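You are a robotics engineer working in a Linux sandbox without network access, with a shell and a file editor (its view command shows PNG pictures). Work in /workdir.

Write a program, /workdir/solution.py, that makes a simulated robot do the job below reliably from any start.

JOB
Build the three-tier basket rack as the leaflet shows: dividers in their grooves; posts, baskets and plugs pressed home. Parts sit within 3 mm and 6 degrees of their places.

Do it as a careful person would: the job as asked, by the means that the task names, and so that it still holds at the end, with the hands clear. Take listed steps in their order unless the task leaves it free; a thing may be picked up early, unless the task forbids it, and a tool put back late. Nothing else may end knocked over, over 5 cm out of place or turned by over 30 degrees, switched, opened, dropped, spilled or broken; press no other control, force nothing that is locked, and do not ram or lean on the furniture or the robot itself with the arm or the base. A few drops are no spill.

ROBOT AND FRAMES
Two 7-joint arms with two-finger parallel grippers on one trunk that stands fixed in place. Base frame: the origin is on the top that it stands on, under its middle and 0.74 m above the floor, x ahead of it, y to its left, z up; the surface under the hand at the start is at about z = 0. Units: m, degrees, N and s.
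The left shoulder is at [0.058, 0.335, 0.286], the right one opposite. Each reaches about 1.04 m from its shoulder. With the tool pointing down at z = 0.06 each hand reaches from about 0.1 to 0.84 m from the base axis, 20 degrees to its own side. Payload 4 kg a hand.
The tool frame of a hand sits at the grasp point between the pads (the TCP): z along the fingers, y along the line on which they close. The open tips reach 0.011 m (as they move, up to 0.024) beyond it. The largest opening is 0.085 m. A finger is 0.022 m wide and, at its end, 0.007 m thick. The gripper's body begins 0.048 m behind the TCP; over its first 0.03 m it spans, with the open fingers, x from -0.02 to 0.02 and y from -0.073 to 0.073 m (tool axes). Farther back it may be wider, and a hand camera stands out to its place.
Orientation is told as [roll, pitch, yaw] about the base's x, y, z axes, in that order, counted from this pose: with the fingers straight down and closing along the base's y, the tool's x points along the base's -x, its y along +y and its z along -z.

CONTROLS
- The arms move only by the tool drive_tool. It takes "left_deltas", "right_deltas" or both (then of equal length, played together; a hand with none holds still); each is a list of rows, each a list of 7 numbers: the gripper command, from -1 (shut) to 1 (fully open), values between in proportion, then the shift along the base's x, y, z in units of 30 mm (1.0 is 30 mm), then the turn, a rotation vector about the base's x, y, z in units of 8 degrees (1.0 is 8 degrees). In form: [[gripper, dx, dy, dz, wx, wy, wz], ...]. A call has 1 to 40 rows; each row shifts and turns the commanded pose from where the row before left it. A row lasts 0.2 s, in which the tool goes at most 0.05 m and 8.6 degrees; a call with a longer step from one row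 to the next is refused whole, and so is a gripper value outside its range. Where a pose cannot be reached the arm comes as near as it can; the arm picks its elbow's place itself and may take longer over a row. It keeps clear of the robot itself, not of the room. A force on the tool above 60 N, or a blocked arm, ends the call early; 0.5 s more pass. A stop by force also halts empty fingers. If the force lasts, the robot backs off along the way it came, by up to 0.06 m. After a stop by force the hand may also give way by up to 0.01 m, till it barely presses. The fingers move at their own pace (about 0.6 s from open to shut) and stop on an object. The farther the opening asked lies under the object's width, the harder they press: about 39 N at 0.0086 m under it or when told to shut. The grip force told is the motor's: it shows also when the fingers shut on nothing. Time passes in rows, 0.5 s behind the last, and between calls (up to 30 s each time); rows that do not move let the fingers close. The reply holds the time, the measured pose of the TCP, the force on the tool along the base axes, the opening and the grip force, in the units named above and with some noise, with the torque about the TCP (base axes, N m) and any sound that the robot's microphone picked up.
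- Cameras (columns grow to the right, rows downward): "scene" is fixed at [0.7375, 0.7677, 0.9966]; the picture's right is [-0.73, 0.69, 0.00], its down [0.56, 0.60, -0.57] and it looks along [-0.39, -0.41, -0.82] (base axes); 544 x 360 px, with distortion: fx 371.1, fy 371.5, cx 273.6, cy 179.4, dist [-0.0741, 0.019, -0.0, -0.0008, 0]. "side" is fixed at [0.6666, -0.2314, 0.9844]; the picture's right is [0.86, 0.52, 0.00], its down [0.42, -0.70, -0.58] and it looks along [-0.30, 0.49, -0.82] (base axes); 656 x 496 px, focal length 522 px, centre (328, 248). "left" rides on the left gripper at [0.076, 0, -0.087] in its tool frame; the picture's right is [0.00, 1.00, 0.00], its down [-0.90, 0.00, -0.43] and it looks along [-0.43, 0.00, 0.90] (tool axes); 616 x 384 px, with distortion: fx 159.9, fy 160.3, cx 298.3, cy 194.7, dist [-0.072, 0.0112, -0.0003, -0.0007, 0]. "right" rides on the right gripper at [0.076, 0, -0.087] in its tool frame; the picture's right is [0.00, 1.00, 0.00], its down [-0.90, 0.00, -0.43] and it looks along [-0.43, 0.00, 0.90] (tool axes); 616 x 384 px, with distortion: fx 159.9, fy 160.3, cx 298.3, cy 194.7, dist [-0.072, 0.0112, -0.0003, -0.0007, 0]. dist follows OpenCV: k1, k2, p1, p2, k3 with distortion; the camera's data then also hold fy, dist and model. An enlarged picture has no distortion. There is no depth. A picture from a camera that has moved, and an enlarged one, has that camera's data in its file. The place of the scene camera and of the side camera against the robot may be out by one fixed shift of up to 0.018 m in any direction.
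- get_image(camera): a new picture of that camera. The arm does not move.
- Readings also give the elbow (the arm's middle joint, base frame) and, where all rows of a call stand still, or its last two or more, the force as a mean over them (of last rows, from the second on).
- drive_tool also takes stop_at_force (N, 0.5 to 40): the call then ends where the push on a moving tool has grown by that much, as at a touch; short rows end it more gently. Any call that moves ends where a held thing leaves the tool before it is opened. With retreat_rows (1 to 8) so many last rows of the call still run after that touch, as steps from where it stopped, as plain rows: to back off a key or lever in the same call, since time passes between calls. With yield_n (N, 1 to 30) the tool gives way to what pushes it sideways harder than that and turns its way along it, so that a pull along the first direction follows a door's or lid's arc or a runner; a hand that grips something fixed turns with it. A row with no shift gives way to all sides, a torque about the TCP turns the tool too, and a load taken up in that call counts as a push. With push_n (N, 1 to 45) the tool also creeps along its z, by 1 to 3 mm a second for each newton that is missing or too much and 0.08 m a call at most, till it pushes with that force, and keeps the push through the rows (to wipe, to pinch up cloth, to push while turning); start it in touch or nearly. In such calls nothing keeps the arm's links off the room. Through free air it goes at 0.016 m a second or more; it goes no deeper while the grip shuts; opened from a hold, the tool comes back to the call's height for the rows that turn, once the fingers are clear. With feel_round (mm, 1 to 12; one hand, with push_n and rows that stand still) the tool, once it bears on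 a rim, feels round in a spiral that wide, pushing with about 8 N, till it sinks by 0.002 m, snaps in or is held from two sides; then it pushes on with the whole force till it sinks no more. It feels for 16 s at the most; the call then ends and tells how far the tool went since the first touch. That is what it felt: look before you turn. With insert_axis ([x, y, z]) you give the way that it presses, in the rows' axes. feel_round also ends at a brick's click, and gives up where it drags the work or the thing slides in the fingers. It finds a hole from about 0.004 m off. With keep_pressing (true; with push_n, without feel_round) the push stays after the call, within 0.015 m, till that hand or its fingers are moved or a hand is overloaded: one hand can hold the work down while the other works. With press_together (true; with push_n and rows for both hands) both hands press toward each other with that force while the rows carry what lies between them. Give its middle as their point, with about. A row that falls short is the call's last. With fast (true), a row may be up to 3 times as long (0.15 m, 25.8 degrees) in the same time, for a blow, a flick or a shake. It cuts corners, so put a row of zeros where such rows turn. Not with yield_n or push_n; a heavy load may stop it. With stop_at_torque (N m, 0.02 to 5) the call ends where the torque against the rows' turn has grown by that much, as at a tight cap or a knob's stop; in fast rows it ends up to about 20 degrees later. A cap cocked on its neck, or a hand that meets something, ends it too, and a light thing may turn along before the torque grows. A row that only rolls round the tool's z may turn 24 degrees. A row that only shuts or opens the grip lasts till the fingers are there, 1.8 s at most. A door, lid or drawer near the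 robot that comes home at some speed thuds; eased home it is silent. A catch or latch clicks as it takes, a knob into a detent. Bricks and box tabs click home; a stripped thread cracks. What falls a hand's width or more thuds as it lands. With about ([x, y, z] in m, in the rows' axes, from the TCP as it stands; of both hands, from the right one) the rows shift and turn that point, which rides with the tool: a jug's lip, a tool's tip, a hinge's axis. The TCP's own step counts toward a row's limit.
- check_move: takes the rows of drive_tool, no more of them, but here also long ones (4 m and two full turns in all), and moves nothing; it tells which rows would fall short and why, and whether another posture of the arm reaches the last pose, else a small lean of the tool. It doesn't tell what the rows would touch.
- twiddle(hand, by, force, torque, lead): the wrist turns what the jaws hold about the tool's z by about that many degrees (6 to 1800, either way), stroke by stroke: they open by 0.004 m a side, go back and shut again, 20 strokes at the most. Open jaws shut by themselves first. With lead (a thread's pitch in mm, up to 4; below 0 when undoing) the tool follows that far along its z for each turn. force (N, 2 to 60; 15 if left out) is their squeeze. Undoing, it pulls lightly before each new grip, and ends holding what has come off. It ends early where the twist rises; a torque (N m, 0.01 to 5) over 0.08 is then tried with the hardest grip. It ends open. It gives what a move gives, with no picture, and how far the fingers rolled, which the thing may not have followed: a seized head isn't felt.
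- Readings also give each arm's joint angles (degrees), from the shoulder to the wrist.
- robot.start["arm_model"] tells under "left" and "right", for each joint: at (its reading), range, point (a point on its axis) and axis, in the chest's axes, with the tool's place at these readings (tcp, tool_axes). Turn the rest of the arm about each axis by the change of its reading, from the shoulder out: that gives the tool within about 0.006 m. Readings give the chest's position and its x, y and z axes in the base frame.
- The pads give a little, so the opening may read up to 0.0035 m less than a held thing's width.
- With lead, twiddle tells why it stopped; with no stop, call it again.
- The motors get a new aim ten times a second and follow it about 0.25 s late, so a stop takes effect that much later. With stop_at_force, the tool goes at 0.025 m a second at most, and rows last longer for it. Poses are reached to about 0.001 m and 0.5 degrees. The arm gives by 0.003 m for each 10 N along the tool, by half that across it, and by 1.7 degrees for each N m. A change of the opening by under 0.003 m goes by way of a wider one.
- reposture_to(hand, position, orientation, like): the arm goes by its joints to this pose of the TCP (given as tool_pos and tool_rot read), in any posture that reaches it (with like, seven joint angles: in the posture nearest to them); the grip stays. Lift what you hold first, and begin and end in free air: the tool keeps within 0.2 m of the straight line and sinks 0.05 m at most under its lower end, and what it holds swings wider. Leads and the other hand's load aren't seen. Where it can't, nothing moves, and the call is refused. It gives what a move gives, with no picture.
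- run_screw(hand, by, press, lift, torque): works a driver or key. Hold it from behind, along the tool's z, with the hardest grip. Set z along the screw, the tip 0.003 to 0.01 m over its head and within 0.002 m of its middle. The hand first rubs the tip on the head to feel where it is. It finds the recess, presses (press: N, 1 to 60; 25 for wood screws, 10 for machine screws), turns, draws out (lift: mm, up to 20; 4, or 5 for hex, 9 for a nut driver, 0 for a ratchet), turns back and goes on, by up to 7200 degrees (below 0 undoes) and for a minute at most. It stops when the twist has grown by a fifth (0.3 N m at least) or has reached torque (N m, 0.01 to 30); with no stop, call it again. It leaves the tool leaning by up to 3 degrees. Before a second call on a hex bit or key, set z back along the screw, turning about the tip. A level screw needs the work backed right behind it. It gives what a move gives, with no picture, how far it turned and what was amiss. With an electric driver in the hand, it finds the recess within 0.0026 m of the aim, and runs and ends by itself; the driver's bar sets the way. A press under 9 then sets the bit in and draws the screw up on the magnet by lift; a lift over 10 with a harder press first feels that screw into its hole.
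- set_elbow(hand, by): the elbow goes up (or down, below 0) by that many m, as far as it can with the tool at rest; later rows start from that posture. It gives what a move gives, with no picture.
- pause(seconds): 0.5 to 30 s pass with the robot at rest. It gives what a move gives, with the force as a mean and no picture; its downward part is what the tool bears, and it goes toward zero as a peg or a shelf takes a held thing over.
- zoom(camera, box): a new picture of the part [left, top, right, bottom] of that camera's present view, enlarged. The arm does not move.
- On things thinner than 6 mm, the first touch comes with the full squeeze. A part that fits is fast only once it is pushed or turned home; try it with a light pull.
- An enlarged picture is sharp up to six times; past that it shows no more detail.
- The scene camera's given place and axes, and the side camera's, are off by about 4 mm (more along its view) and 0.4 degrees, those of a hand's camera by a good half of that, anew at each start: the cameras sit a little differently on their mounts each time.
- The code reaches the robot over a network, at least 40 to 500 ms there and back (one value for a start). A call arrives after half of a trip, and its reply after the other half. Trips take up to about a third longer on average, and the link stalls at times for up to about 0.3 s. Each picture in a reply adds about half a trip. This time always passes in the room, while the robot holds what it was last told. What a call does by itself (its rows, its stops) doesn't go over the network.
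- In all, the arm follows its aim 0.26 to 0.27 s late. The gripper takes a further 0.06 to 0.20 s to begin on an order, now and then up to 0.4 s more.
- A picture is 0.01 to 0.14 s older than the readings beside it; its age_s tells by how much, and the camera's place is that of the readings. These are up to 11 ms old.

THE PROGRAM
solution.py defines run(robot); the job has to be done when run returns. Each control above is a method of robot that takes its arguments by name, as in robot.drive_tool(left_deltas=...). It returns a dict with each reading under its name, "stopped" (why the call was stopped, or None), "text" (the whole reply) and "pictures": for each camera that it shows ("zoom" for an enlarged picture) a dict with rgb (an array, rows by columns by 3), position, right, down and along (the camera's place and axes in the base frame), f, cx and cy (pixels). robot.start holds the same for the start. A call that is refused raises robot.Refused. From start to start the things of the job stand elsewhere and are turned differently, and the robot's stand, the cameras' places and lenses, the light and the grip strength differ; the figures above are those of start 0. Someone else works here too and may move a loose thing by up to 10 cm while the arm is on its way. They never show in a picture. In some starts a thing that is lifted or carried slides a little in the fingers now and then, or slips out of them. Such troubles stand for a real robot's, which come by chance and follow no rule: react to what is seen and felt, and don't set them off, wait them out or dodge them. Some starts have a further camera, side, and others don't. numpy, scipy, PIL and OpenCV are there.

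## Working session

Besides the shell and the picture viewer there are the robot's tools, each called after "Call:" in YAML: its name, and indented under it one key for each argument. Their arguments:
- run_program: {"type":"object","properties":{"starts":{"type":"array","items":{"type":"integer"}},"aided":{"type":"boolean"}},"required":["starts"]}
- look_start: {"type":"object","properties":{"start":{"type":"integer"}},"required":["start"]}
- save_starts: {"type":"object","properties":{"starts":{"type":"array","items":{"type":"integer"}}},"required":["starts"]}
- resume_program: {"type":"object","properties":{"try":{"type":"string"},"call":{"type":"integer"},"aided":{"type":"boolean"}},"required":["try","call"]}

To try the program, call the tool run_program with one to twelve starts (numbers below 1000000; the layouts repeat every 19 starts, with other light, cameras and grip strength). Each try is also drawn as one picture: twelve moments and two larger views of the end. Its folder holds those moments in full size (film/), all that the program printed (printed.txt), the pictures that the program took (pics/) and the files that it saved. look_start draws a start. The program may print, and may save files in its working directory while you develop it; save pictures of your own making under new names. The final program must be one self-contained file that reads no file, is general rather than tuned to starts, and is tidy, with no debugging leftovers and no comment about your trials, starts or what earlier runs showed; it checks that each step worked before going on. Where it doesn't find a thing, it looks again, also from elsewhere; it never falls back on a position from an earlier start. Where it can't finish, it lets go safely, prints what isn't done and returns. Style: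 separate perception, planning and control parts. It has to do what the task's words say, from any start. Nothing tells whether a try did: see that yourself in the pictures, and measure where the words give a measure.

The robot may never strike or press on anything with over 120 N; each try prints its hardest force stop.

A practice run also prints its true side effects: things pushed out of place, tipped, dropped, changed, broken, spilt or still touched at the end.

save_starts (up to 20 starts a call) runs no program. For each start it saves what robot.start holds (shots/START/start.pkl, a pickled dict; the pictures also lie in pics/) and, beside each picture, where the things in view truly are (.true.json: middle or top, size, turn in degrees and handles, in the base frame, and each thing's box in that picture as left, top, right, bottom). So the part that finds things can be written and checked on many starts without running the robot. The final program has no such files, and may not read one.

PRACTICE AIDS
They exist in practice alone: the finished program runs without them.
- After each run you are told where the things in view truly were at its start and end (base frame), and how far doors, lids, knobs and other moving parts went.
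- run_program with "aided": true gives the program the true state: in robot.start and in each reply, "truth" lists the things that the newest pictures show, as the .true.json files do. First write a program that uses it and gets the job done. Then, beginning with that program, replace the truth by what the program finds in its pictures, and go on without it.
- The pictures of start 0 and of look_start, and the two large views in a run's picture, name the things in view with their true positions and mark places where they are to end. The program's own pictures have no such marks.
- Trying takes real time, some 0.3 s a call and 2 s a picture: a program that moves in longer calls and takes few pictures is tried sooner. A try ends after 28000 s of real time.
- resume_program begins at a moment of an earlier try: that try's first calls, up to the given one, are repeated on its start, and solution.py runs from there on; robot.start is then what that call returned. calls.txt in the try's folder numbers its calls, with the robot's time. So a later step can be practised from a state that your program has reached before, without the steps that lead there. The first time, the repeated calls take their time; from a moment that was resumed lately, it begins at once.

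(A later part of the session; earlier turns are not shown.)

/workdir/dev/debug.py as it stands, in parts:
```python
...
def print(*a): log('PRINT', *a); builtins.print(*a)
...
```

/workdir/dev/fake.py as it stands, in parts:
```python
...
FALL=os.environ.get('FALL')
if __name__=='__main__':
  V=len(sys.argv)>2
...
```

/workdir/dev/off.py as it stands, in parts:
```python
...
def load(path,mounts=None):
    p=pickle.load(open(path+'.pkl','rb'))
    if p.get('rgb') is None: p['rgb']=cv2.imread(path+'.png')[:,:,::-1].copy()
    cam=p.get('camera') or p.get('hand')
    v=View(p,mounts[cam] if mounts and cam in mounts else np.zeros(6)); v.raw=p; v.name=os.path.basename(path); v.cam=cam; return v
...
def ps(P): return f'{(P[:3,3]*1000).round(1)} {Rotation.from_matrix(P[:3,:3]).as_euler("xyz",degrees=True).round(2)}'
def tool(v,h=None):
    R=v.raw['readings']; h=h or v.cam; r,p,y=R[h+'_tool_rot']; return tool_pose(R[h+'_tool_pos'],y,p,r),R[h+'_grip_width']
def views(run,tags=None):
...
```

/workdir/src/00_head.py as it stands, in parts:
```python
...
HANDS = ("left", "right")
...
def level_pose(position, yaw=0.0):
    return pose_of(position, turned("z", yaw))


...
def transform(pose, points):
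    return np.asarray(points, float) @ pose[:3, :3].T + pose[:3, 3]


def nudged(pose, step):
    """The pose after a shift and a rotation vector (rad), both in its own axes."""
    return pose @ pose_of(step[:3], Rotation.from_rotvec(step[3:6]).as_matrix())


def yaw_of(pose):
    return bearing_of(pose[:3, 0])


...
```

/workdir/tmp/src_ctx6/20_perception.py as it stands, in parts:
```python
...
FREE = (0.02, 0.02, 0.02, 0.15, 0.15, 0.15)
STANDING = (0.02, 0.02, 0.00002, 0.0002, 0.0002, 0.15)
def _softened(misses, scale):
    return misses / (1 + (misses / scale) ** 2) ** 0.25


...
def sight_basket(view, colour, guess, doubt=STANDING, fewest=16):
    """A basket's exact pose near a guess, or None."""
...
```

```bash
cd /workdir && cat src/20_perception.py
```

```text
# ======================================================================================
# Perception: parts' poses from pictures
# ======================================================================================

class View:
    """An undistorted picture. mount is the correction of its camera's pose, shared by all its pictures."""

    def __init__(self, picture, mount):
        self.rgb = np.asarray(picture["rgb"], np.uint8)
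        axes = Rotation.from_matrix(np.column_stack([picture["right"], picture["down"], picture["along"]]))
        self.told = pose_of(picture["position"], axes.as_matrix())
        self.mount = mount
        self.focal = np.array([picture["f"], picture.get("fy", picture["f"])], float)
        self.centre = np.array([picture["cx"], picture["cy"]], float)
        self.size = np.array(self.rgb.shape[1::-1])
        self.edges, self.screens, self._poses = {}, [], {}

    @property
    def pose(self):
        key = self.mount.tobytes()
        if key not in self._poses:
            self._poses[key] = nudged(self.told, self.mount)
        return self._poses[key]

    def hide(self, points):
        """Notes that a convex thing with these corners stands in front of what is looked at."""
        pixels = self.project(points)
        self.screens.append(pixels[_hull(pixels)])

    def project(self, points, pose=None):
        pose = self.pose if pose is None else pose
        local = (np.asarray(points, float) - pose[:3, 3]) @ pose[:3, :3]
        return local[..., :2] / np.maximum(local[..., 2:], 1e-3) * self.focal + self.centre

    def sees(self, points, border=2):
        pixels, ahead = self.project(points), (points - self.pose[:3, 3]) @ self.pose[:3, 2] > 0.01
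        return ((pixels > border) & (pixels < self.size - 1 - border)).all(-1) & ahead

    def shows(self, points):
        """Which points lie in the picture and behind none of its screens."""
        shown, pixels = self.sees(points, 3), self.project(points)
        for screen in self.screens:
            shown &= ~_inside(pixels, screen, 3.0)
        return shown

    def on_plane(self, pixels, height):
        """Where the pixels' rays meet the level plane."""
        pose, pixels = self.pose, np.asarray(pixels, float)
        rays = np.concatenate([(pixels - self.centre) / self.focal, np.ones_like(pixels[..., :1])], -1) @ pose[:3, :3].T
        return pose[:3, 3] + rays * (height - pose[2, 3]) / np.minimum(rays[..., 2:], -0.05)

    def flatten(self, image, plane, half, grain):
        """The image as it lies on the x-y plane of a pose; outside the picture it is nan."""
        xs, ys = (np.arange(-round(h / grain), round(h / grain) + 1) * grain for h in half)
        points = np.stack(np.broadcast_arrays(xs[None], ys[:, None], 0.0), -1)
        return sample(image, self.project(transform(plane, points)), np.nan), points


def sample(image, pixels, outside=0.0):
    grid = np.ascontiguousarray(pixels, np.float32).reshape(-1, pixels.shape[-2], 2)
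    pieces = [cv2.remap(image, grid[i:i + 30000], None, cv2.INTER_LINEAR, borderMode=cv2.BORDER_CONSTANT,
                        borderValue=(outside,) * 4) for i in range(0, len(grid), 30000)]
    return np.concatenate(pieces).reshape(pixels.shape[:-1] + image.shape[2:])


def _hull(pixels):
    return cv2.convexHull(np.float32(pixels), returnPoints=False)[:, 0]


def _inside(pixels, corners, margin):
    """Which pixels lie in the convex polygon, grown by the margin."""
    sides = unit(np.roll(corners, -1, 0) - corners)
    reach = pixels[:, None] - corners
    return (sides[:, 0] * reach[..., 1] - sides[:, 1] * reach[..., 0] > -margin).all(1)


def colourfulness(view, colour):
    """How strongly each pixel shows a basket's colour, whatever its brightness."""
    rgb = cv2.GaussianBlur(view.rgb.astype(np.float32), (0, 0), 0.5)
    weights = {"blue": (-1, 0, 1), "pink": (0.8, -2, 1.2), "yellow": (-0.6, 1.6, -1)}[colour]
    return rgb @ np.float32(weights) / (rgb.sum(2) + 40)


def disc(radius):
    return cv2.getStructuringElement(cv2.MORPH_ELLIPSE, (2 * int(radius) + 1,) * 2)


# --- Baskets: found by colour and outline, measured by the holes in their floors ---

FLOOR_LEVEL = -0.045
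HOLE_PITCH = np.array([0.01332, 0.01309])
HOLE_CELLS = np.array([cell for cell in lattice(range(15), range(8)) if tuple(cell) not in ((7, 3), (7, 4))])
HOLES = np.column_stack([(HOLE_CELLS - (7, 3.5)) * HOLE_PITCH, np.full(len(HOLE_CELLS), FLOOR_LEVEL)])
_CORNER = 0.012 * np.array([(np.cos(a), np.sin(a), 0) for a in np.arange(12) * np.pi / 6])
BASKET_HULL = np.vstack([(SOCKETS[:, None] + _CORNER + (0, 0, z)).reshape(-1, 3) for z in (0, -0.022)]
                        + [lattice((-0.106, 0.106), (-0.060, 0.060), (-BASKET_HEIGHT,))])


def basket_outlines(view, colour, top):
    """Level poses of baskets whose outlines fit patches of the colour, the best first."""
    score = colourfulness(view, colour)
    contours = []
    for share, neck in ((0.42, 1), (0.65, 2)):
        mask = (score > max(0.07, share * np.percentile(score, 99))).astype(np.uint8)
        mask = cv2.morphologyEx(cv2.morphologyEx(mask, cv2.MORPH_CLOSE, disc(1)), cv2.MORPH_OPEN, disc(neck))
        contours += cv2.findContours(mask, cv2.RETR_EXTERNAL, cv2.CHAIN_APPROX_SIMPLE)[0]
    ways = np.array([(np.cos(a), np.sin(a)) for a in np.arange(48) * np.pi / 24]).T
    found = []
    for contour in contours:
        if cv2.contourArea(contour) < 1500:
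            continue
        pixels = contour[:, 0].astype(float)
        middle, sides, angle = cv2.minAreaRect(np.float32(view.on_plane(pixels, top)[:, :2] * 1000))
        if not (170 < max(sides) < 340 and 110 < min(sides) < 240):
            continue
        extents = pixels @ ways
        inside = ((pixels > 1) & (pixels < view.size - 2)).all(1)[extents.argmax(0)]

        def misfit(x):
            hull = view.project(transform(level_pose((x[0], x[1], top), x[2]), BASKET_HULL))
            return ((hull @ ways).max(0) - extents.max(0)) * inside

        guess = [middle[0] / 1000, middle[1] / 1000, angle + (0 if sides[0] > sides[1] else 90)]
        fit = least_squares(misfit, guess, loss="cauchy", f_scale=2.0, x_scale=(0.001, 0.001, 0.5))
        found.append((np.abs(fit.fun).mean(), level_pose((fit.x[0], fit.x[1], top), fit.x[2])))
    return [pose for _, pose in sorted(found, key=lambda entry: entry[0])]


def hole_spots(view, colour, pose):
    """The middles of what look like floor holes, in the frame of a basket at about this pose."""
    grain = 0.0006
    flat, points = view.flatten(colourfulness(view, colour), pose @ pose_of((0, 0, FLOOR_LEVEL)), (0.135, 0.085), grain)
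    flat = np.nan_to_num(flat, nan=-1.0)
    window = np.ones((25, 25), np.uint8)
    solid = cv2.morphologyEx(cv2.GaussianBlur(flat, (0, 0), 1.0), cv2.MORPH_CLOSE, window)
    open_ = np.maximum(cv2.morphologyEx(cv2.GaussianBlur(flat, (0, 0), 2.0), cv2.MORPH_OPEN, window), 0)
    mask = (solid > 0.04) & (solid - flat > np.maximum(0.5 * (solid - open_), 0.025))
    mask = cv2.morphologyEx(mask.astype(np.uint8), cv2.MORPH_OPEN, disc(2))
    _, _, stats, middles = cv2.connectedComponentsWithStats(mask, connectivity=4)
    sides, areas = stats[:, 2:4] * grain, stats[:, 4] * grain ** 2
    good = (sides.min(1) > 0.0048) & (sides.max(1) < 0.0122) & (areas > 0.62 * sides.prod(1))
    if good.any():
        good &= areas > 0.68 * np.median(areas[good])
    return np.column_stack([points[0, 0, :2] + middles[good] * grain, np.full(good.sum(), FLOOR_LEVEL)])


def _largest_lattice(spots):
    """The largest group of spots that are each other's neighbours in the floor's grid, with their cells."""
    steps = (spots[None, :, :2] - spots[:, None, :2]) / HOLE_PITCH
    cells = np.round(steps)
    linked = (np.abs(cells).sum(2) == 1) & (np.linalg.norm(steps - cells, axis=2) < 0.25)
    best, left = {}, set(range(len(spots)))
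    while left:
        queue = [left.pop()]
        group = {queue[0]: np.zeros(2)}
        for i in queue:
            for j in left.intersection(np.flatnonzero(linked[i]).tolist()):
                group[j] = group[i] + cells[i, j]
                left.remove(j)
                queue.append(j)
        best = max(best, group, key=len)
    return np.array(list(best)), np.array(list(best.values()))


@dataclass
class Sighting:
    """Floor holes of a basket, matched to pixels of a view."""
    view: View
    holes: np.ndarray
    pixels: np.ndarray
    pose: np.ndarray


FREE = (0.02, 0.02, 0.02, 0.15, 0.15, 0.15)
STANDING = (0.02, 0.02, 0.00002, 0.0002, 0.0002, 0.15)


def _softened(misses, scale):
    return misses / (1 + (misses / scale) ** 2) ** 0.25


def _fit_holes(view, pose, holes, pixels, doubt):
    def misfit(step):
        return np.r_[_softened((view.project(transform(nudged(pose, step), holes)) - pixels).ravel(), 0.5), 0.3 * step / doubt]

    return nudged(pose, least_squares(misfit, np.zeros(6), x_scale=0.001, max_nfev=25).x)


def _matched(view, pose, pixels, within):
    """The floor holes that have a spot within so many m, and those spots' pixels."""
    local = inverse(pose)
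    eye, camera = transform(local, view.pose[:3, 3]), local @ view.pose
    rays = np.column_stack([(pixels - view.centre) / view.focal, np.ones(len(pixels))]) @ camera[:3, :3].T
    spots = eye + rays * (FLOOR_LEVEL - eye[2]) / rays[:, 2:]
    gaps = np.linalg.norm(HOLES[:, None] - spots[None], axis=2)
    near = gaps.min(1) < within
    return HOLES[near], pixels[gaps.argmin(1)[near]]


def sight_basket(view, colour, guess, doubt=STANDING, fewest=16):
    """A basket's exact pose near a guess, or None."""
    spots = hole_spots(view, colour, guess)
    if len(spots) < fewest:
        return None
    pixels = view.project(transform(guess, spots))
    members, cells = _largest_lattice(spots)
    if len(members) < 8:
        return None
    cells += np.round(np.median(spots[members, :2] / HOLE_PITCH + (7, 3.5) - cells, axis=0))
    holes = np.column_stack([(cells - (7, 3.5)) * HOLE_PITCH, spots[members, 2]])
    pose = _fit_holes(view, guess, holes, pixels[members], doubt)
    options = [pose @ pose_of((*(shift * HOLE_PITCH), 0)) for shift in lattice(range(-2, 3), range(-1, 2))]
    pose = max(options, key=lambda option: len(_matched(view, option, pixels, 0.003)[0]) - gap_between(option, guess) / 0.009)
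    for within in (0.003, 0.0012):
        holes, matches = _matched(view, pose, pixels, within)
        if len(holes) < fewest:
            return None
        pose = _fit_holes(view, pose, holes, matches, doubt)
        if within == 0.003:
            pixels = view.project(transform(pose, hole_spots(view, colour, pose)))
            if len(pixels) < fewest:
                return None
    return Sighting(view, holes, matches, pose) if np.ptp(holes[:, :2], axis=0).min() > 0.025 else None


def rim_agrees(view, colour, pose):
    """Whether the basket's colour ends at its rim on all sides that are seen, a long and a short one at least.
    The holes alone could be matched one row off."""
    score = colourfulness(view, colour)
    hull = view.project(transform(pose, BASKET_HULL))
    hull, verdicts = hull[_hull(hull)], ([], [])
    for axis, side in itertools.product((0, 1), (-1, 1)):
        rim = np.zeros((13, 3))
        rim[:, axis], rim[:, 1 - axis] = side * RIM[axis], np.linspace(-0.95, 0.95, 13) * RIM[1 - axis]
        inner, outer = transform(pose, rim), transform(pose, rim + 0.012 * side * np.eye(3)[axis])
        shown = view.shows(inner) & view.shows(outer) & ~_inside(view.project(outer), hull, 1.0)
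        if shown.sum() >= 4:
            on, off = (sample(score, view.project(points[shown])[None])[0] for points in (inner, outer))
            verdicts[axis].append(np.mean((on > 0.06) & (off < 0.6 * on)) > 0.45)
    return all(of_axis and all(of_axis) for of_axis in verdicts)


def calibrate(sightings, mounts, top):
    """Corrects the cameras' mounts in place from sightings of one basket that stood still; gives its pose."""
    pose = level_pose((*sightings[0].pose[:2, 3], top), yaw_of(sightings[0].pose))
    which = [[sighting.view.mount is mount for mount in mounts].index(True) for sighting in sightings]
    mount_doubt = np.tile([0.002, 0.002, 0.004] + [0.004] * 3, len(mounts))
    view_doubt = np.tile([0.00025] * 3 + [0.0005] * 3, len(sightings))

    def misfit(x):
        basket = nudged(pose, x[:6])
        shared, own = x[6:6 + len(mount_doubt)], x[6 + len(mount_doubt):]
        errors = [0.3 * shared / mount_doubt, 0.3 * own / view_doubt, 0.3 * x[2:5] / 0.0003]
        for sighting, i, extra in zip(sightings, which, own.reshape(-1, 6)):
            camera = nudged(sighting.view.told, shared[6 * i:6 * i + 6] + extra)
            misses = (sighting.view.project(transform(basket, sighting.holes), camera) - sighting.pixels).ravel()
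            errors.append(0.5 * _softened(misses, 0.7))
        return np.concatenate(errors)

    x = least_squares(misfit, np.zeros(6 + len(mount_doubt) + len(view_doubt)), x_scale=0.001, max_nfev=12).x
    for i, mount in enumerate(mounts):
        mount[:] = x[6 + 6 * i:12 + 6 * i]
    return nudged(pose, x[:6])
```

```bash
cd /workdir && cat dev/off.py; ls runs/017_start12 | head -30; grep -E "zoom" runs/017_start12/log.txt | head -40 | awk '{print $1,$3,$4}' | tr '\n' ';'; python - <<'EOF'
import pickle
q=pickle.load(open('/workdir/runs/017_start12/'+sorted(f for f in __import__('os').listdir('/workdir/runs/017_start12') if f.endswith('.pkl'))[10],'rb'))
print({k:v for k,v in q.items() if k not in('readings','parts')})
EOF
```

```text
"""offline helpers"""
import glob,os,pickle,sys,time
exec(''.join(open(f).read() for f in sorted(glob.glob('/workdir/src/*.py'))))
sys.path.insert(0,'/workdir/tmp'); from mont import mont
np.set_printoptions(suppress=True,precision=4,linewidth=170)
def load(path,mounts=None):
    p=pickle.load(open(path+'.pkl','rb'))
    if p.get('rgb') is None: p['rgb']=cv2.imread(path+'.png')[:,:,::-1].copy()
    cam=p.get('camera') or p.get('hand')
    v=View(p,mounts[cam] if mounts and cam in mounts else np.zeros(6)); v.raw=p; v.name=os.path.basename(path); v.cam=cam; return v
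def draw(v,pts,col=(255,0,0),im=None,s=2,px=False):
    if im is None: im=cv2.resize(v.rgb[:,:,::-1],None,fx=s,fy=s,interpolation=cv2.INTER_CUBIC)
    for u in (pts if px else v.project(pts)).reshape(-1,2):
        if np.abs(u).max()<5000: cv2.circle(im,(int((u[0]+.5)*s),int((u[1]+.5)*s)),1,col[::-1],-1)
    return im
def ps(P): return f'{(P[:3,3]*1000).round(1)} {Rotation.from_matrix(P[:3,:3]).as_euler("xyz",degrees=True).round(2)}'
def tool(v,h=None):
    R=v.raw['readings']; h=h or v.cam; r,p,y=R[h+'_tool_rot']; return tool_pose(R[h+'_tool_pos'],y,p,r),R[h+'_grip_width']
def views(run,tags=None):
    out=[]
    for d in sorted(glob.glob('/workdir/runs/'+run)):
        mp=[f for f in (d+'/mounts2.pk',d+'/mounts.pk') if os.path.exists(f)]; M=pickle.load(open(mp[0],'rb')) if mp else None
        for f in sorted(glob.glob(d+'/c*.pkl')):
            if tags and pickle.load(open(f,'rb'))['tag'] not in tags: continue
            v=load(f[:-4],M); v.path=f[:-4]; v.tag=v.raw['tag']; v.run=d.split('start')[-1]; v.truth=v.raw['readings'].get('truth') or []
            for h in HANDS:
                T,w=tool(v,h)
                for c in hand_screens(w):
                    if h==v.cam: v.hide(transform(T,c))
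            out.append(v)
    return out
def tpose(t):
    k=[k for k in HEIGHT if k in t['name']][0]; return level_pose(np.array(t['centre'])+(0,0,HEIGHT[k]/2),t['yaw']-90*(k=='divider'))
def show(v,kind,P,im=None,col=(255,0,0),s=2,n=200): return draw(v,outline(v,kind,P,n)[:,0],col,im,s)
def cropto(v,im,pts,s=2,size=(380,380),label=''):
    u=v.project(pts)*s; c=(u.min(0)+u.max(0))/2; h=max(np.ptp(u,axis=0).max()*0.6,40)
    A=np.array([[size[0]/2/h,0,size[0]/2-c[0]*size[0]/2/h],[0,size[0]/2/h,size[1]/2-c[1]*size[0]/2/h]]); o=cv2.warpAffine(im,A,size); cv2.putText(o,label,(4,14),0,0.45,(0,0,255),1); return o
def sheet(ims,cols=4):
    ims=list(ims)
    while len(ims)%cols: ims.append(ims[0]*0)
    cv2.imwrite('/workdir/tmp/m.png',np.vstack([np.hstack(ims[i:i+cols]) for i in range(0,len(ims),cols)]))
c0003.pkl
c0003.png
c0005.pkl
c0005.png
c0009.pkl
c0009.png
c0011.pkl
c0011.png
c0014.pkl
c0014.png
c0016.pkl
c0016.png
c0020.pkl
c0020.png
c0022.pkl
c0022.png
c0024.pkl
c0024.png
c0027.pkl
c0027.png
c0030.pkl
c0030.png
c0032.pkl
c0032.png
c0037.pkl
c0037.png
c0039.pkl
c0039.png
c0041.pkl
c0041.png
#3 right _sweep;#5 right _sweep;#9 left _sweep;#11 left _sweep;#14 right _sweep;#16 right _sweep;#20 left _sweep;#22 left _sweep;#24 left _calibrate;#27 left _calibrate;#30 left _calibrate;#32 left _calibrate;#37 right _calibrate;#39 right _calibrate;#41 right _calibrate;#44 right _calibrate;#46 right _sweep;#48 right _sweep;#52 left _sweep;#54 left _sweep;#58 left confirm;#66 left measure_load;#67 left bring;#74 left confirm;#81 left measure_load;#82 left bring;#90 left confirm;#96 left measure_load;#97 left bring;#104 left measure_load;#106 right _side_view;#107 left bring;#117 right confirm;#125 right measure_load;#126 right bring;#136 left measure_posts;#140 left confirm;#147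 left measure_load;#150 left measure_load;#152 left measure_load;{'position': array([0.3068, 0.2708, 0.3765]), 'right': array([-0.6441, -0.765 , -0.0048]), 'down': array([-0.6921,  0.5801,  0.4293]), 'along': array([-0.3256,  0.2799, -0.9031]), 'f': 383.6, 'cx': 302.3, 'cy': 348.9, 'age_s': 0.03, 'rgb': None, 'camera': 'left', 'tag': '_calibrate', 'mount': array([0., 0., 0., 0., 0., 0.]), 'load': None}
```

```bash
cd /workdir && cat > tmp/cal1.py <<'EOF'
exec(open('/workdir/dev/off.py').read())
S={}
for n in (0,1,2,3,4,8,9,12,14,16,17,18):
    V=views(f'017_start{n}',('_calibrate','bring','measure_posts'))
    dx=0.05*(n==12); G=level_pose((0.218+dx,0.2995,0.072),90)
    out=[]
    for v in V:
        if v.tag!='_calibrate' and any(p[1]=='pink' and p[2] for p in v.raw['parts']): continue
        if v.tag!='_calibrate' and v.raw['load']:
            pass
        s=sight_basket(v,'blue',G,FREE if v.tag=='_calibrate' else STANDING)
        if s: out.append(dict(tag=v.tag,cam=v.cam,told=v.told,f=v.focal,c=v.centre,holes=s.holes,px=s.pixels,mount=v.mount.copy(),pose=s.pose,q=v.raw['readings'][v.cam+'_joint angles'],tool=tool(v)[0],name=v.name))
    S[n]=out
    print(n); 
    for o in out: print('  ',o['name'],o['tag'][:6],o['cam'][0],len(o['holes']),ps(o['pose']),'q7',o['q'][6])
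pickle.dump(S,open('/workdir/tmp/cal1.pk','wb'))
EOF
OMP_NUM_THREADS=1 python tmp/cal1.py > tmp/cal1.txt; awk '/^12$/,/^14$/' tmp/cal1.txt;  awk '/^3$/,/^4$/' tmp/cal1.txt; awk '/^16$/,/^17$/' tmp/cal1.txt
```

```text
12
   c0024 _calib l 108 [268.5 300.2  71.7] [-0.16  0.18 89.58] q7 -93.8
   c0027 _calib l 109 [268.8 299.7  70.6] [-0.12  0.17 89.67] q7 -30.2
   c0030 _calib l 117 [268.6 300.8  71.7] [-0.62  0.06 89.64] q7 37.3
   c0032 _calib l 112 [268.3 300.5  72.4] [-0.17 -0.2  89.75] q7 98.6
   c0037 _calib r 113 [269.5 300.1  71.3] [ 0.45  0.24 89.67] q7 -93.2
   c0039 _calib r 99 [267.9 299.6  72. ] [-1.11 -0.28 89.33] q7 -78.5
   c0041 _calib r 118 [268.7 300.   71.3] [-0.37  0.28 89.59] q7 29.2
   c0044 _calib r 106 [269.4 299.4  71.8] [ 0.17 -0.48 89.83] q7 160.9
   c0067 bring l 35 [269.2 300.8  72. ] [ 0.01 -0.   89.62] q7 25.9
   c0082 bring l 111 [268.2 301.   72.1] [-0.    0.05 89.61] q7 49.0
   c0097 bring l 111 [270.1 300.   71.9] [-0.    0.03 89.62] q7 0.9
   c0107 bring l 111 [270.1 299.9  71.9] [-0.    0.03 89.64] q7 1.1
   c0126 bring r 67 [269.1 301.6  71.9] [ 0.01  0.02 89.72] q7 -148.7
   c0136 measur l 102 [269.9 301.   72. ] [ 0.   -0.02 89.47] q7 28.1
14
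3
   c0024 _calib l 115 [218.5 299.6  72. ] [-0.44  0.39 90.09] q7 -96.9
   c0027 _calib l 99 [219.6 299.1  72.3] [ 0.06 -0.07 90.2 ] q7 -20.7
   c0029 _calib l 117 [218.9 299.6  72. ] [-0.61 -0.06 90.14] q7 35.1
   c0031 _calib l 110 [218.8 299.2  72.6] [-0.23 -0.16 90.19] q7 39.9
   c0036 _calib r 94 [218.9 298.9  72.2] [ 0.5  -0.06 90.16] q7 -104.8
   c0038 _calib r 83 [217.7 298.3  71.8] [-0.53 -0.35 89.95] q7 -73.7
   c0040 _calib r 118 [218.  300.1  71.7] [-0.18  0.69 90.1 ] q7 30.0
   c0042 _calib r 108 [218.4 299.8  72.6] [ 0.38  0.28 90.26] q7 -33.0
   c0087 bring l 35 [218.2 299.1  72. ] [ 0.   -0.01 90.17] q7 21.2
   c0103 bring l 103 [219.6 298.6  72.1] [-0.06  0.13 90.26] q7 15.1
   c0119 bring l 106 [218.3 299.   71.9] [-0.01 -0.03 90.08] q7 1.9
   c0136 bring l 112 [219.6 298.1  72. ] [-0.01  0.03 90.21] q7 3.8
   c0145 measur l 117 [220.2 298.8  72. ] [-0.    0.   90.04] q7 107.7
4
16
   c0024 _calib l 118 [218.2 300.6  71.8] [-0.11  0.29 89.55] q7 -98.0
   c0027 _calib l 108 [218.2 299.8  71.1] [ 0.09  0.21 89.54] q7 -23.7
   c0030 _calib l 117 [217.9 300.4  71.7] [-0.67  0.11 89.56] q7 34.7
   c0032 _calib l 108 [218.1 300.3  72.2] [ 0.41 -0.11 89.7 ] q7 51.4
   c0037 _calib r 81 [219.7 300.6  71.7] [ 0.9   0.1  89.49] q7 -103.9
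   c0039 _calib r 82 [217.9 299.8  72. ] [-0.51 -0.17 89.37] q7 -73.5
   c0041 _calib r 118 [218.9 300.4  70.7] [ 0.17  0.58 89.61] q7 29.7
   c0043 _calib r 100 [218.8 300.8  71.9] [ 0.41  0.45 89.83] q7 -32.4
   c0088 bring l 59 [218.6 300.3  72. ] [-0.01  0.02 89.62] q7 10.3
   c0104 bring l 105 [218.  300.4  72.1] [-0.06  0.12 89.78] q7 15.3
   c0120 bring l 107 [219.2 300.1  71.9] [-0.01  0.05 89.51] q7 1.8
   c0135 bring l 108 [218.5 299.2  72. ] [-0.01  0.06 89.65] q7 4.0
   c0142 measur l 118 [219.5 300.3  72. ] [-0.    0.   89.56] q7 108.3
   c0154 measur r 106 [220.3 299.9  72. ] [-0.   -0.02 89.6 ] q7 -144.9
   c0216 measur r 109 [219.7 299.   72. ] [-0.   -0.   89.48] q7 -154.5
17
```

```bash
cd /workdir && cat > tmp/cal2.py <<'EOF'
exec(open('/workdir/dev/off.py').read())
S=pickle.load(open('/workdir/tmp/cal1.pk','rb'))
def solve(obs,use,ownd=1.0,G=None):
    P0=level_pose((*obs[0]['pose'][:2,3],0.072),yaw_of(obs[0]['pose']))
    names=dict(b=6,m=12,own=6*len(obs),f=2,c=4,g=3,k=2); idx={};n=0
    for k,v in names.items(): idx[k]=slice(n,n+v); n+=v
    doubt=np.zeros(n); doubt[idx['b']]=[1,1,.0003,.0003,.0003,1]; doubt[idx['m']]=np.tile([.002,.002,.004,.004,.004,.004],2)
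    doubt[idx['own']]=np.tile([.00025]*3+[.0005]*3,len(obs))*ownd
    doubt[idx['f']]=0.01 if 'f' in use else 1e-7; doubt[idx['c']]=0.01 if 'c' in use else 1e-7; doubt[idx['g']]=[.01,.01,.002] if 'g' in use else 1e-7; doubt[idx['k']]=0.02 if 'k' in use else 1e-7
    def res(z,parts=False):
        x=z*doubt; B=nudged(P0,x[idx['b']]); E=[]
        for j,o in enumerate(obs):
            i=HANDS.index(o['cam']); C=nudged(o['told'],x[idx['m']][6*i:6*i+6]+x[idx['own']][6*j:6*j+6])
            g=x[idx['g']]+(G if G is not None else 0); H=o['holes']*(1+g[0],1+g[1],1)+(0,0,g[2])
            L=(transform(B,H)-C[:3,3])@C[:3,:3]; r=L[:,:2]/L[:,2:]
            r=r*(1+x[idx['f']][i]+x[idx['k']][i]*(r**2).sum(1,keepdims=True))+x[idx['c']][2*i:2*i+2]
            E.append((r*o['f']+o['c']-o['px']).ravel())
        if parts: return E,x
        return np.r_[0.3*z,0.5*_softened(np.concatenate(E),0.7)]
    f=least_squares(res,np.zeros(n),max_nfev=10); E,x=res(f.x,True)
    return f.cost,np.sqrt(np.mean(np.concatenate(E)**2)),{k:x[v] for k,v in idx.items()},nudged(P0,x[idx['b']])
if __name__=='__main__':
  for n in (0,3,4,12,16,17):
    obs=[o for o in S[n] if o['tag']=='_calibrate']
    for use in ('','g','f','fc','fck'):
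        c,rms,x,B=solve(obs,use)
        print(n,f'{use:4s} cost {c:.1f} rms {rms:.3f}',(B[:3,3]*1000).round(1),'own',(np.abs(x['own'].reshape(-1,6)[:,:3]).mean()*1000).round(2),'g',(x['g']*1000).round(1),'f',(x['f']*1000).round(1),'c',(x['c']*1000).round(1),'k',(x['k']*1000).round(1),'m',(x['m'][:3]*1000).round(1))
EOF
OMP_NUM_THREADS=1 python tmp/cal2.py
```

```text
0      cost 15.6 rms 0.291 [218.6 299.4  72. ] own 0.16 g [ 0. -0. -0.] f [-0. -0.] c [-0.  0.  0. -0.] k [ 0. -0.] m [-0.4  1.  -0.5]
0 g    cost 15.4 rms 0.289 [218.6 299.5  72. ] own 0.14 g [-5.4 -6.   0.4] f [-0. -0.] c [-0.  0.  0. -0.] k [ 0. -0.] m [-0.4  0.7  0.7]
0 f    cost 15.6 rms 0.291 [218.6 299.4  72. ] own 0.15 g [ 0. -0.  0.] f [-1.5 -0. ] c [-0. -0.  0. -0.] k [ 0. -0.] m [-0.4  1.  -0.2]
0 fc   cost 15.2 rms 0.285 [218.6 299.4  72. ] own 0.14 g [0. 0. 0.] f [-2.4 -4.8] c [-1.5 -1.3  2.3 -7.1] k [ 0. -0.] m [-0.3  0.8  0.2]
0 fck  cost 15.0 rms 0.284 [218.6 299.4  72. ] own 0.14 g [ 0. -0. -0.] f [ 0.2 -7.2] c [-1.6 -3.7  1.6 -5.6] k [ 5.1 -5.9] m [-0.3  1.  -0.6]
3      cost 17.0 rms 0.300 [218.7 299.2  72.3] own 0.21 g [ 0. -0.  0.] f [-0.  0.] c [-0.  0. -0. -0.] k [ 0. -0.] m [0.2 1.6 0.9]
3 g    cost 16.5 rms 0.298 [218.7 299.3  72. ] own 0.2 g [-3.9 -6.   1. ] f [-0.  0.] c [ 0. -0. -0. -0.] k [ 0. -0.] m [0.1 1.4 1.5]
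3 f    cost 16.6 rms 0.295 [218.8 299.2  72.3] own 0.23 g [ 0. -0.  0.] f [-2.3  5.6] c [ 0.  0. -0. -0.] k [ 0. -0.] m [0.2 1.5 1.4]
3 fc   cost 16.3 rms 0.293 [218.8 299.2  72.2] own 0.21 g [ 0. -0.  0.] f [-2.6  1.9] c [-0.5 -0.5 -3.3 -6.8] k [ 0. -0.] m [0.2 1.4 1.6]
3 fck  cost 16.0 rms 0.290 [218.8 299.2  72.2] own 0.2 g [ 0. -0.  0.] f [ 0.4 -1.8] c [-0.6 -3.2 -4.6 -4.5] k [ 5.9 -8.6] m [0.2 1.6 0.7]
4      cost 16.9 rms 0.295 [217.3 300.   72.4] own 0.22 g [ 0. -0.  0.] f [-0.  0.] c [ 0. -0.  0. -0.] k [ 0. -0.] m [1.8 2.1 5.2]
4 g    cost 16.3 rms 0.293 [217.3 299.9  72. ] own 0.21 g [-0.8 -3.1  1. ] f [-0.  0.] c [-0. -0.  0. -0.] k [-0. -0.] m [1.7 2.2 5.1]
4 f    cost 16.4 rms 0.290 [217.4 299.9  72.4] own 0.22 g [ 0. -0.  0.] f [-1.   6.6] c [ 0. -0.  0. -0.] k [-0. -0.] m [1.7 2.  5.5]
4 fc   cost 15.7 rms 0.285 [217.4 299.8  72.3] own 0.2 g [ 0. -0.  0.] f [-2.   0.1] c [-0.2 -1.7  5.  -8.8] k [0. 0.] m [1.8 1.9 6. ]
4 fck  cost 15.6 rms 0.285 [217.4 299.9  72.3] own 0.19 g [ 0. -0.  0.] f [-1.3 -2. ] c [-0.3 -2.4  4.2 -7.5] k [ 1.3 -5.4] m [1.8 1.9 5.8]
12      cost 19.5 rms 0.331 [268.9 300.   71.8] own 0.19 g [ 0. -0. -0.] f [-0.  0.] c [-0.  0. -0. -0.] k [ 0. -0.] m [ 4.3  1.7 -0.9]
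12 g    cost 18.7 rms 0.324 [268.9 300.1  72. ] own 0.18 g [-0.  -3.3 -0.5] f [0. 0.] c [-0. -0. -0. -0.] k [-0. -0.] m [ 4.3  1.3 -0.5]
12 f    cost 19.4 rms 0.329 [268.9 300.   71.8] own 0.2 g [ 0. -0. -0.] f [2.4 2.3] c [-0. -0. -0. -0.] k [-0. -0.] m [ 4.3  1.9 -1.4]
12 fc   cost 19.2 rms 0.325 [268.9 300.   71.8] own 0.2 g [ 0. -0. -0.] f [1.9 2. ] c [-1.1 -0.4 -3.7 -0.8] k [0. 0.] m [ 4.2  1.8 -1.2]
12 fck  cost 19.2 rms 0.326 [268.9 300.   71.8] own 0.2 g [ 0. -0. -0.] f [1.3 1.3] c [-1.1  0.3 -3.7  0. ] k [-1.5 -1.5] m [ 4.2  1.8 -1. ]
16      cost 17.2 rms 0.318 [218.4 300.3  71.8] own 0.16 g [ 0. -0. -0.] f [-0.  0.] c [-0. -0.  0. -0.] k [ 0. -0.] m [-0.9  2.8  4.9]
16 g    cost 16.7 rms 0.316 [218.4 300.4  72. ] own 0.14 g [-5.4 -7.6  0.1] f [0. 0.] c [-0. -0.  0. -0.] k [-0. -0.] m [-0.9  2.1  6.2]
16 f    cost 17.1 rms 0.314 [218.4 300.2  71.8] own 0.18 g [ 0. -0. -0.] f [0.1 4. ] c [-0.  0.  0. -0.] k [ 0. -0.] m [-0.9  2.8  4.9]
16 fc   cost 16.6 rms 0.308 [218.4 300.2  71.7] own 0.18 g [ 0. -0. -0.] f [ 0.1 -1.5] c [-0.4  0.1  3.6 -7.8] k [ 0. -0.] m [-0.9  2.8  4.9]
16 fck  cost 16.3 rms 0.306 [218.4 300.2  71.8] own 0.17 g [ 0. -0. -0.] f [-0.  -5.6] c [-0.5  0.1  2.3 -5.4] k [-0.1 -9.7] m [-0.9  2.8  5. ]
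17      cost 19.7 rms 0.339 [217.9 299.2  72.2] own 0.18 g [-0.  0.  0.] f [-0.  0.] c [-0. -0.  0. -0.] k [ 0. -0.] m [2.  2.8 2.6]
17 g    cost 19.2 rms 0.333 [217.9 299.2  72. ] own 0.18 g [-0.2  2.4  0.6] f [-0.  0.] c [-0.  0.  0. -0.] k [ 0. -0.] m [2.1 3.6 2.2]
17 f    cost 19.4 rms 0.335 [217.9 299.2  72.2] own 0.18 g [-0.  0.  0.] f [-1.3  5.6] c [-0. -0.  0. -0.] k [ 0. -0.] m [2.  2.8 2.8]
17 fc   cost 18.7 rms 0.326 [217.9 299.2  72.2] own 0.18 g [-0.  0.  0.] f [-3.3  5. ] c [-2.2 -3.1  6.9  1.8] k [ 0. -0.] m [2.1 2.5 3.7]
17 fck  cost 18.7 rms 0.326 [217.9 299.2  72.2] own 0.18 g [-0.  0.  0.] f [-3.   3.7] c [-2.2 -3.5  6.6  3. ] k [ 0.7 -3. ] m [2.1 2.5 3.6]
```

```bash
cd /workdir && awk '/^#[0-9]+/{n=substr($1,2)+0} n>=140 && n<=186' runs/017_start16/log.txt | grep -v "@best\|@search\|TRUE short\|TRUE grey" | sed -E 's/ +/ /g; s/\[ /[/g; s/ \]/]/g; s/ T\[[^]]*\]//' | cut -c1-200
```

```text
#140 t=394.9 l drive g=-0.27 d=[0. 0. 72.] -> [0.1535, 0.4093, 0.2126] [0.0, -31.9, -150.6] F[-0.2, 1.1, -0.1] w=0.0311 
 @choose_grasp ===== pink basket [0.1641 -0.0797 0.06] left hold 0.00 passing=False cost 1.58 (1.0s)
#141 t=402.1 l repos err=[0.1 0.1 -0.4] dq=0.4 -> [0.2084, 0.3589, 0.3352] [0.1, 8.0, 99.9] F[-0.5, -0.5, -0.8] w=0.0311 
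#142 zoom left measure_posts
 @sight_basket blue 118 [219.5 300.4 71.9] [-0.1 0.2 89.6] d=[1.2 -1. 0.] [-0. 0. -0.1] (0.1s)
 @measure_posts [0.2 -0.3 0.] [-0.3 -0. -0.] [-0. 0.5 0.] [-0.5 0.1 0.] (1.6s)
 @check_tier [0.1 0.1 105.] [0. 0. 0.] (1.7s)
#143 t=404.7 l drive g=0.05 d=[0. 0. 0.] -> [0.2083, 0.3588, 0.3351] [0.2, 8.0, 99.9] F[0.2, 0.2, 0.2] w=0.0441 
#144 t=407.7 l repos err=[-0.1 -0.4 0.2] dq=1.6 -> [0.3482, 0.2031, 0.2611] [2.7, 2.6, 95.4] F[0.2, 0.2, 0.5] w=0.0441 
#145 t=410.7 l repos err=[-0.3 0. -0.2] dq=1.9 -> [0.2298, -0.0813, 0.1148] [0.1, -0.2, 88.4] F[0.3, -1.0, 0.0] w=0.0441 
#146 zoom left confirm
 TRUE pink basket [0.22, -0.039, 0.036] yaw -92.0 tilt 0
 @sight_basket pink 52 [174.6 -55.8 60.6] [0. 0.6 88.2] d=[24.1 -9.9 0.6] [0. 0.6 -0.3] (0.1s)
 @rim_agrees False (0.0s)
 @confirm False [164.1 -79.7 60.] [0. 0. 88.5] (0.2s)
PRINT pink basket on the blue basket: the pink basket is not where it was seen
#147 t=412.6 l repos err=[0.3 0.5 -0.5] dq=0.5 -> [0.3497, -0.0809, 0.1642] [0.2, -0.1, 88.5] F[0.5, 0.5, -0.5] w=0.0441 
#148 t=415.6 l repos err=[0.1 0.3 -0.1] dq=0.2 -> [0.5556, 0.3034, 0.2616] [0.0, 0.0, 154.5] F[-0.6, 0.4, -0.6] w=0.0441 
#149 t=418.8 l repos err=[-0.2 -0.1 0.3] dq=0.4 -> [0.3698, 0.6799, 0.3603] [0.2, -0.2, -139.9] F[0.9, 0.2, 0.2] w=0.0441 
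#150 t=421.1 r repos err=[0.1 0.2 -0.2] dq=14.5 -> [0.3033, -0.1743, 0.3209] [-2.6, -5.0, -139.7] F[-0.1, -0.3, -0.6] w=0.0853 
#151 t=423.7 r repos err=[0.2 -0.2 0.1] dq=2.9 -> [0.1854, -0.0623, 0.261] [-0.1, -11.9, -140.1] F[0.0, 0.1, 1.3] w=0.0853 
#152 zoom right _shots
 TRUE pink basket [0.238, -0.025, 0.036] yaw -92.0 tilt 0
 @sight_basket pink 118 [238.3 -25.7 60.2] [-0. 0.4 88.1] d=[-1.1 1. 0.2] [-0. 0.4 0.8] (0.2s)
 @sight_basket pink 118 [238.3 -25.7 60.2] [-0. 0.4 88.1] d=[-4.8 0.1 0.2] [-0. 0.4 1.3] (0.1s)
 @sight_basket pink 118 [238.3 -25.6 60.2] [-0. 0.4 88.1] d=[6. -1.9 12.2] [-0. 0.4 -1.6] (0.2s)
 @sight_basket pink 118 [238.3 -25.6 60.2] [-0. 0.4 88.1] d=[3.5 -0.6 12.2] [-0. 0.4 0.] (0.1s)
 @rim_agrees True (0.0s)
 @rim_agrees True (0.0s)
 @rim_agrees True (0.0s)
 @rim_agrees True (0.0s)
 @find pink basket [238.3 -25.7 60.] [0. 0. 88.1] (1.1s)
 @choose_grasp ===== pink basket [0.2383 -0.0257 0.06] right hold 0.00 passing=False cost 1.94 (1.8s)
#153 t=433.8 r repos err=[0.2 -0.2 -0.1] dq=1.1 -> [0.2286, 0.2489, 0.3373] [-0.1, -20.1, 100.3] F[0.6, 0.0, -0.3] w=0.0853 
#154 zoom right measure_posts
 @sight_basket blue 102 [220.2 300.1 71.9] [-0.1 0.2 89.6] d=[-0.3 -0.8 0.] [-0. -0. 0.] (0.1s)
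 @measure_posts [0.6 0.7 0.] [0.5 0.6 -0.] [0.3 1. 0.1] [0.8 0. -0.] (1.4s)
 @check_tier [0.6 -0.6 105.] [0. 0. 0.1] (1.5s)
#155 t=436.3 r drive g=0.05 d=[0. 0. 0.] -> [0.2286, 0.2489, 0.3374] [-0.2, -20.1, 100.3] F[0.4, -0.4, -0.8] w=0.0454 
#156 t=441.3 r repos err=[-0.6 0.1 -0.2] dq=2.2 -> [0.2125, 0.1357, 0.2077] [-9.5, -0.5, -177.6] F[-0.6, -0.1, -0.4] w=0.0454 
#157 t=446.1 r repos err=[0.2 -0.3 0.3] dq=2.1 -> [0.1725, -0.0238, 0.1153] [0.1, 0.1, -92.1] F[-0.6, -0.9, 0.0] w=0.0454 
#158 t=447.0 r repos err=[0.2 -0.2 0.4] dq=0.3 -> [0.1725, -0.0237, 0.1154] [0.1, 0.1, -92.1] F[-0.2, 0.8, 0.2] w=0.0454 
#159 t=451.0 r drive g=0.05 d=[-0.2 0.2 -65.4] stop=6 -> [0.1724, -0.0235, 0.0505] [0.1, 0.1, -92.1] F[0.1, -0.6, -0.4] w=0.0454 
#160 t=452.2 r drive g=-1.00 d=[0. 0. 0.] -> [0.1725, -0.0234, 0.0507] [0.3, 0.1, -92.1] F[-0.2, 0.4, 0.3] w=0.0243 
#161 t=456.2 r drive g=-1.00 d=[0. 0. 65.] stop=12 -> [0.1723, -0.0231, 0.115] [0.0, 0.1, -92.1] F[0.2, 0.0, 0.0] w=0.0243 
#162 t=460.0 r repos err=[-0.3 0.4 -0.1] dq=1.0 -> [0.1984, 0.053, 0.2249] [0.0, 0.1, -92.1] F[0.1, 0.4, -0.7] w=0.0243 
#163 t=465.1 r repos err=[-0.1 -0.4 -0.] dq=0.9 -> [0.289, 0.1973, 0.2477] [0.0, -0.1, 178.5] F[0.2, -0.4, -0.4] w=0.0243 
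#164 t=470.2 r repos err=[-0.1 -0.2 -0.3] dq=3.6 -> [0.362, 0.2738, 0.2324] [-0.3, 0.2, 89.6] F[0.2, 0.2, -0.9] w=0.0243 
#165 t=471.3 r repos err=[0.2 -0.1 -0.6] dq=3.8 -> [0.2869, 0.3004, 0.2321] [-0.2, 0.2, 89.7] F[0.5, -0.9, -0.9] w=0.0243 
#166 zoom right measure_load
 TRUE pink basket [0.222, 0.301, 0.216] yaw 90.0 tilt 1
 @sight_basket pink 78 [222.5 301.8 239.2] [1.3 -0. -90.5] d=[-0.9 1.6 -1.9] [1.1 0.2 -0.2] (0.1s)
 @bring seat [220.7 301. 176.9] [0.1 -0.2 -90.3] (1.9s)
 @X ===== trial W6 [2.7 -1.3 0.]
#167 t=472.8 r repos err=[0.1 0.4 0.2] dq=0.6 -> [0.2877, 0.2988, 0.1825] [0.8, 0.2, 90.2] F[0.6, -0.2, -0.1] w=0.0243 
#168 t=474.6 r drive g=-1.00 d=[0. 0. 0.] push=6 -> [0.2872, 0.2986, 0.1774] [1.2, 0.3, 89.7] F[-0.9, 0.8, 5.9] w=0.0243 
#169 zoom right measure_load
 TRUE pink basket [0.222, 0.299, 0.163] yaw 90.0 tilt 0
 @sight_basket pink 69 [223.1 299.8 186.2] [0.3 -0.1 -90.5] d=[0.3 0.2 0.1] [0.4 0.1 0.] (0.2s)
 @X push tool-based [2.3 -1. 9.2] heights [9.3 9.8 8.9 9.4] xy [2.5 -1.2] snaps 4
#170 t=478.1 r drive g=-1.00 d=[0. 0. 0.] push=6 -> [0.2876, 0.2988, 0.1774] [1.3, 0.2, 89.7] F[0.2, -0.6, 4.9] w=0.0243 
#171 zoom right measure_load
 @sight_basket pink 73 [223.5 299.9 186.2] [0.3 0. -90.6] d=[0. -0. -0.1] [0.2 -0. -0.1] (0.1s)
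 @X circle 1.5 tool-based [2.9 -1.1 9.4] heights [9.4 10. 8.7 9.3] xy [2.9 -1.1] snaps 4
#172 t=481.5 r drive g=-1.00 d=[0. -0. 0.] push=6 -> [0.288, 0.2987, 0.1774] [1.3, 0.2, 89.7] F[0.4, -0.6, 5.1] w=0.0243 
#173 zoom right measure_load
 @sight_basket pink 63 [223.9 300. 186.6] [0.4 0.1 -90.6] d=[-0.2 -0.1 0.4] [0.1 0. -0.] (0.1s)
 @X circle 2.5 tool-based [3.3 -1.2 9.4] heights [9.8 10.5 8.9 9.7] xy [3.2 -1.] snaps 4
#174 t=484.9 r drive g=-1.00 d=[0. 0. 0.] push=6 -> [0.2882, 0.2992, 0.1774] [1.3, 0.2, 89.7] F[1.0, -0.8, 6.2] w=0.0243 
#175 zoom right measure_load
 @sight_basket pink 70 [224.1 300.6 186.6] [0.3 0.1 -90.6] d=[-0.1 0. -0.] [-0.1 0. 0.] (0.1s)
 @X circle 3.5 tool-based [3.4 -0.5 9.7] heights [9.8 10.4 9. 9.6] xy [3.5 -0.4] snaps 4
#176 t=488.4 r drive g=-1.00 d=[0. 0. 0.] push=6 -> [0.2881, 0.2986, 0.1774] [1.3, 0.2, 89.6] F[0.0, 0.1, 5.3] w=0.0243 
#177 zoom right measure_load
 @sight_basket pink 71 [224. 300. 186.5] [0.4 0.1 -90.7] d=[0. -0. -0.] [0.1 0. 0.] (0.1s)
 @X circle 4.5 tool-based [3.4 -0.9 9.7] heights [9.8 10.5 8.8 9.5] xy [3.4 -1.] snaps 4
#178 t=492.0 r drive g=-1.00 d=[-0. 0. 0.] push=6 -> [0.2881, 0.2992, 0.1774] [1.4, 0.2, 89.7] F[0.1, 1.1, 4.9] w=0.0243 
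#179 zoom right measure_load
 @sight_basket pink 72 [224. 300.4 186.4] [0.3 0. -90.6] d=[0.2 -0. -0.2] [0. -0.1 0.] (0.2s)
 @X circle 5.5 tool-based [3.4 -0.5 9.8] heights [9.6 10.2 8.9 9.5] xy [3.3 -0.6] snaps 4
 @X RESULT W6 offset FAILED
#180 t=493.5 r drive g=-1.00 d=[0. 0. 10.4] stop=8 -> [0.2877, 0.2981, 0.1837] [1.3, 0.1, 89.7] F[-0.6, -1.1, -0.9] w=0.0243 
#181 zoom right measure_load
 TRUE pink basket [0.222, 0.299, 0.169] yaw 90.0 tilt 0
 @sight_basket pink 70 [223.1 299.2 192.1] [0.6 0.1 -90.6] d=[0.1 -0.5 -0.5] [0.2 0. -0.] (0.2s)
 @X ===== trial W3 [2.7 -1.3 0.]
#182 t=494.7 r repos err=[0.4 -0.1 -0.] dq=0.4 -> [0.2883, 0.2988, 0.1819] [1.7, 0.5, 89.7] F[0.1, 0.0, 0.0] w=0.0243 
#183 t=496.4 r drive g=-1.00 d=[0. 0. 0.] push=3 -> [0.288, 0.2994, 0.1774] [1.7, 0.3, 89.7] F[-0.1, -0.2, 3.7] w=0.0243 
#184 zoom right measure_load
 @sight_basket pink 70 [223.6 300.6 186.3] [0.2 0.1 -90.6] d=[-0.1 0.2 0.1] [-0. 0.1 0.1] (0.1s)
 @X push tool-based [2.8 -0.5 9.4] heights [9.8 10. 8.9 9.1] xy [3. -0.4] snaps 4
#185 t=499.9 r drive g=-1.00 d=[0. 0. 0.] push=3 -> [0.2883, 0.2988, 0.1774] [1.6, 0.3, 89.7] F[0.0, -0.9, 3.0] w=0.0243 
#186 zoom right measure_load
 @sight_basket pink 62 [224.4 300. 186.2] [0.2 0. -90.7] d=[-0. 0.5 0.] [-0.1 -0. -0.1] (0.2s)
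 @X circle 1.5 tool-based [3.2 -1. 9.3] heights [9.6 9.8 8.9 9.] xy [3.8 -1.] snaps 4
```

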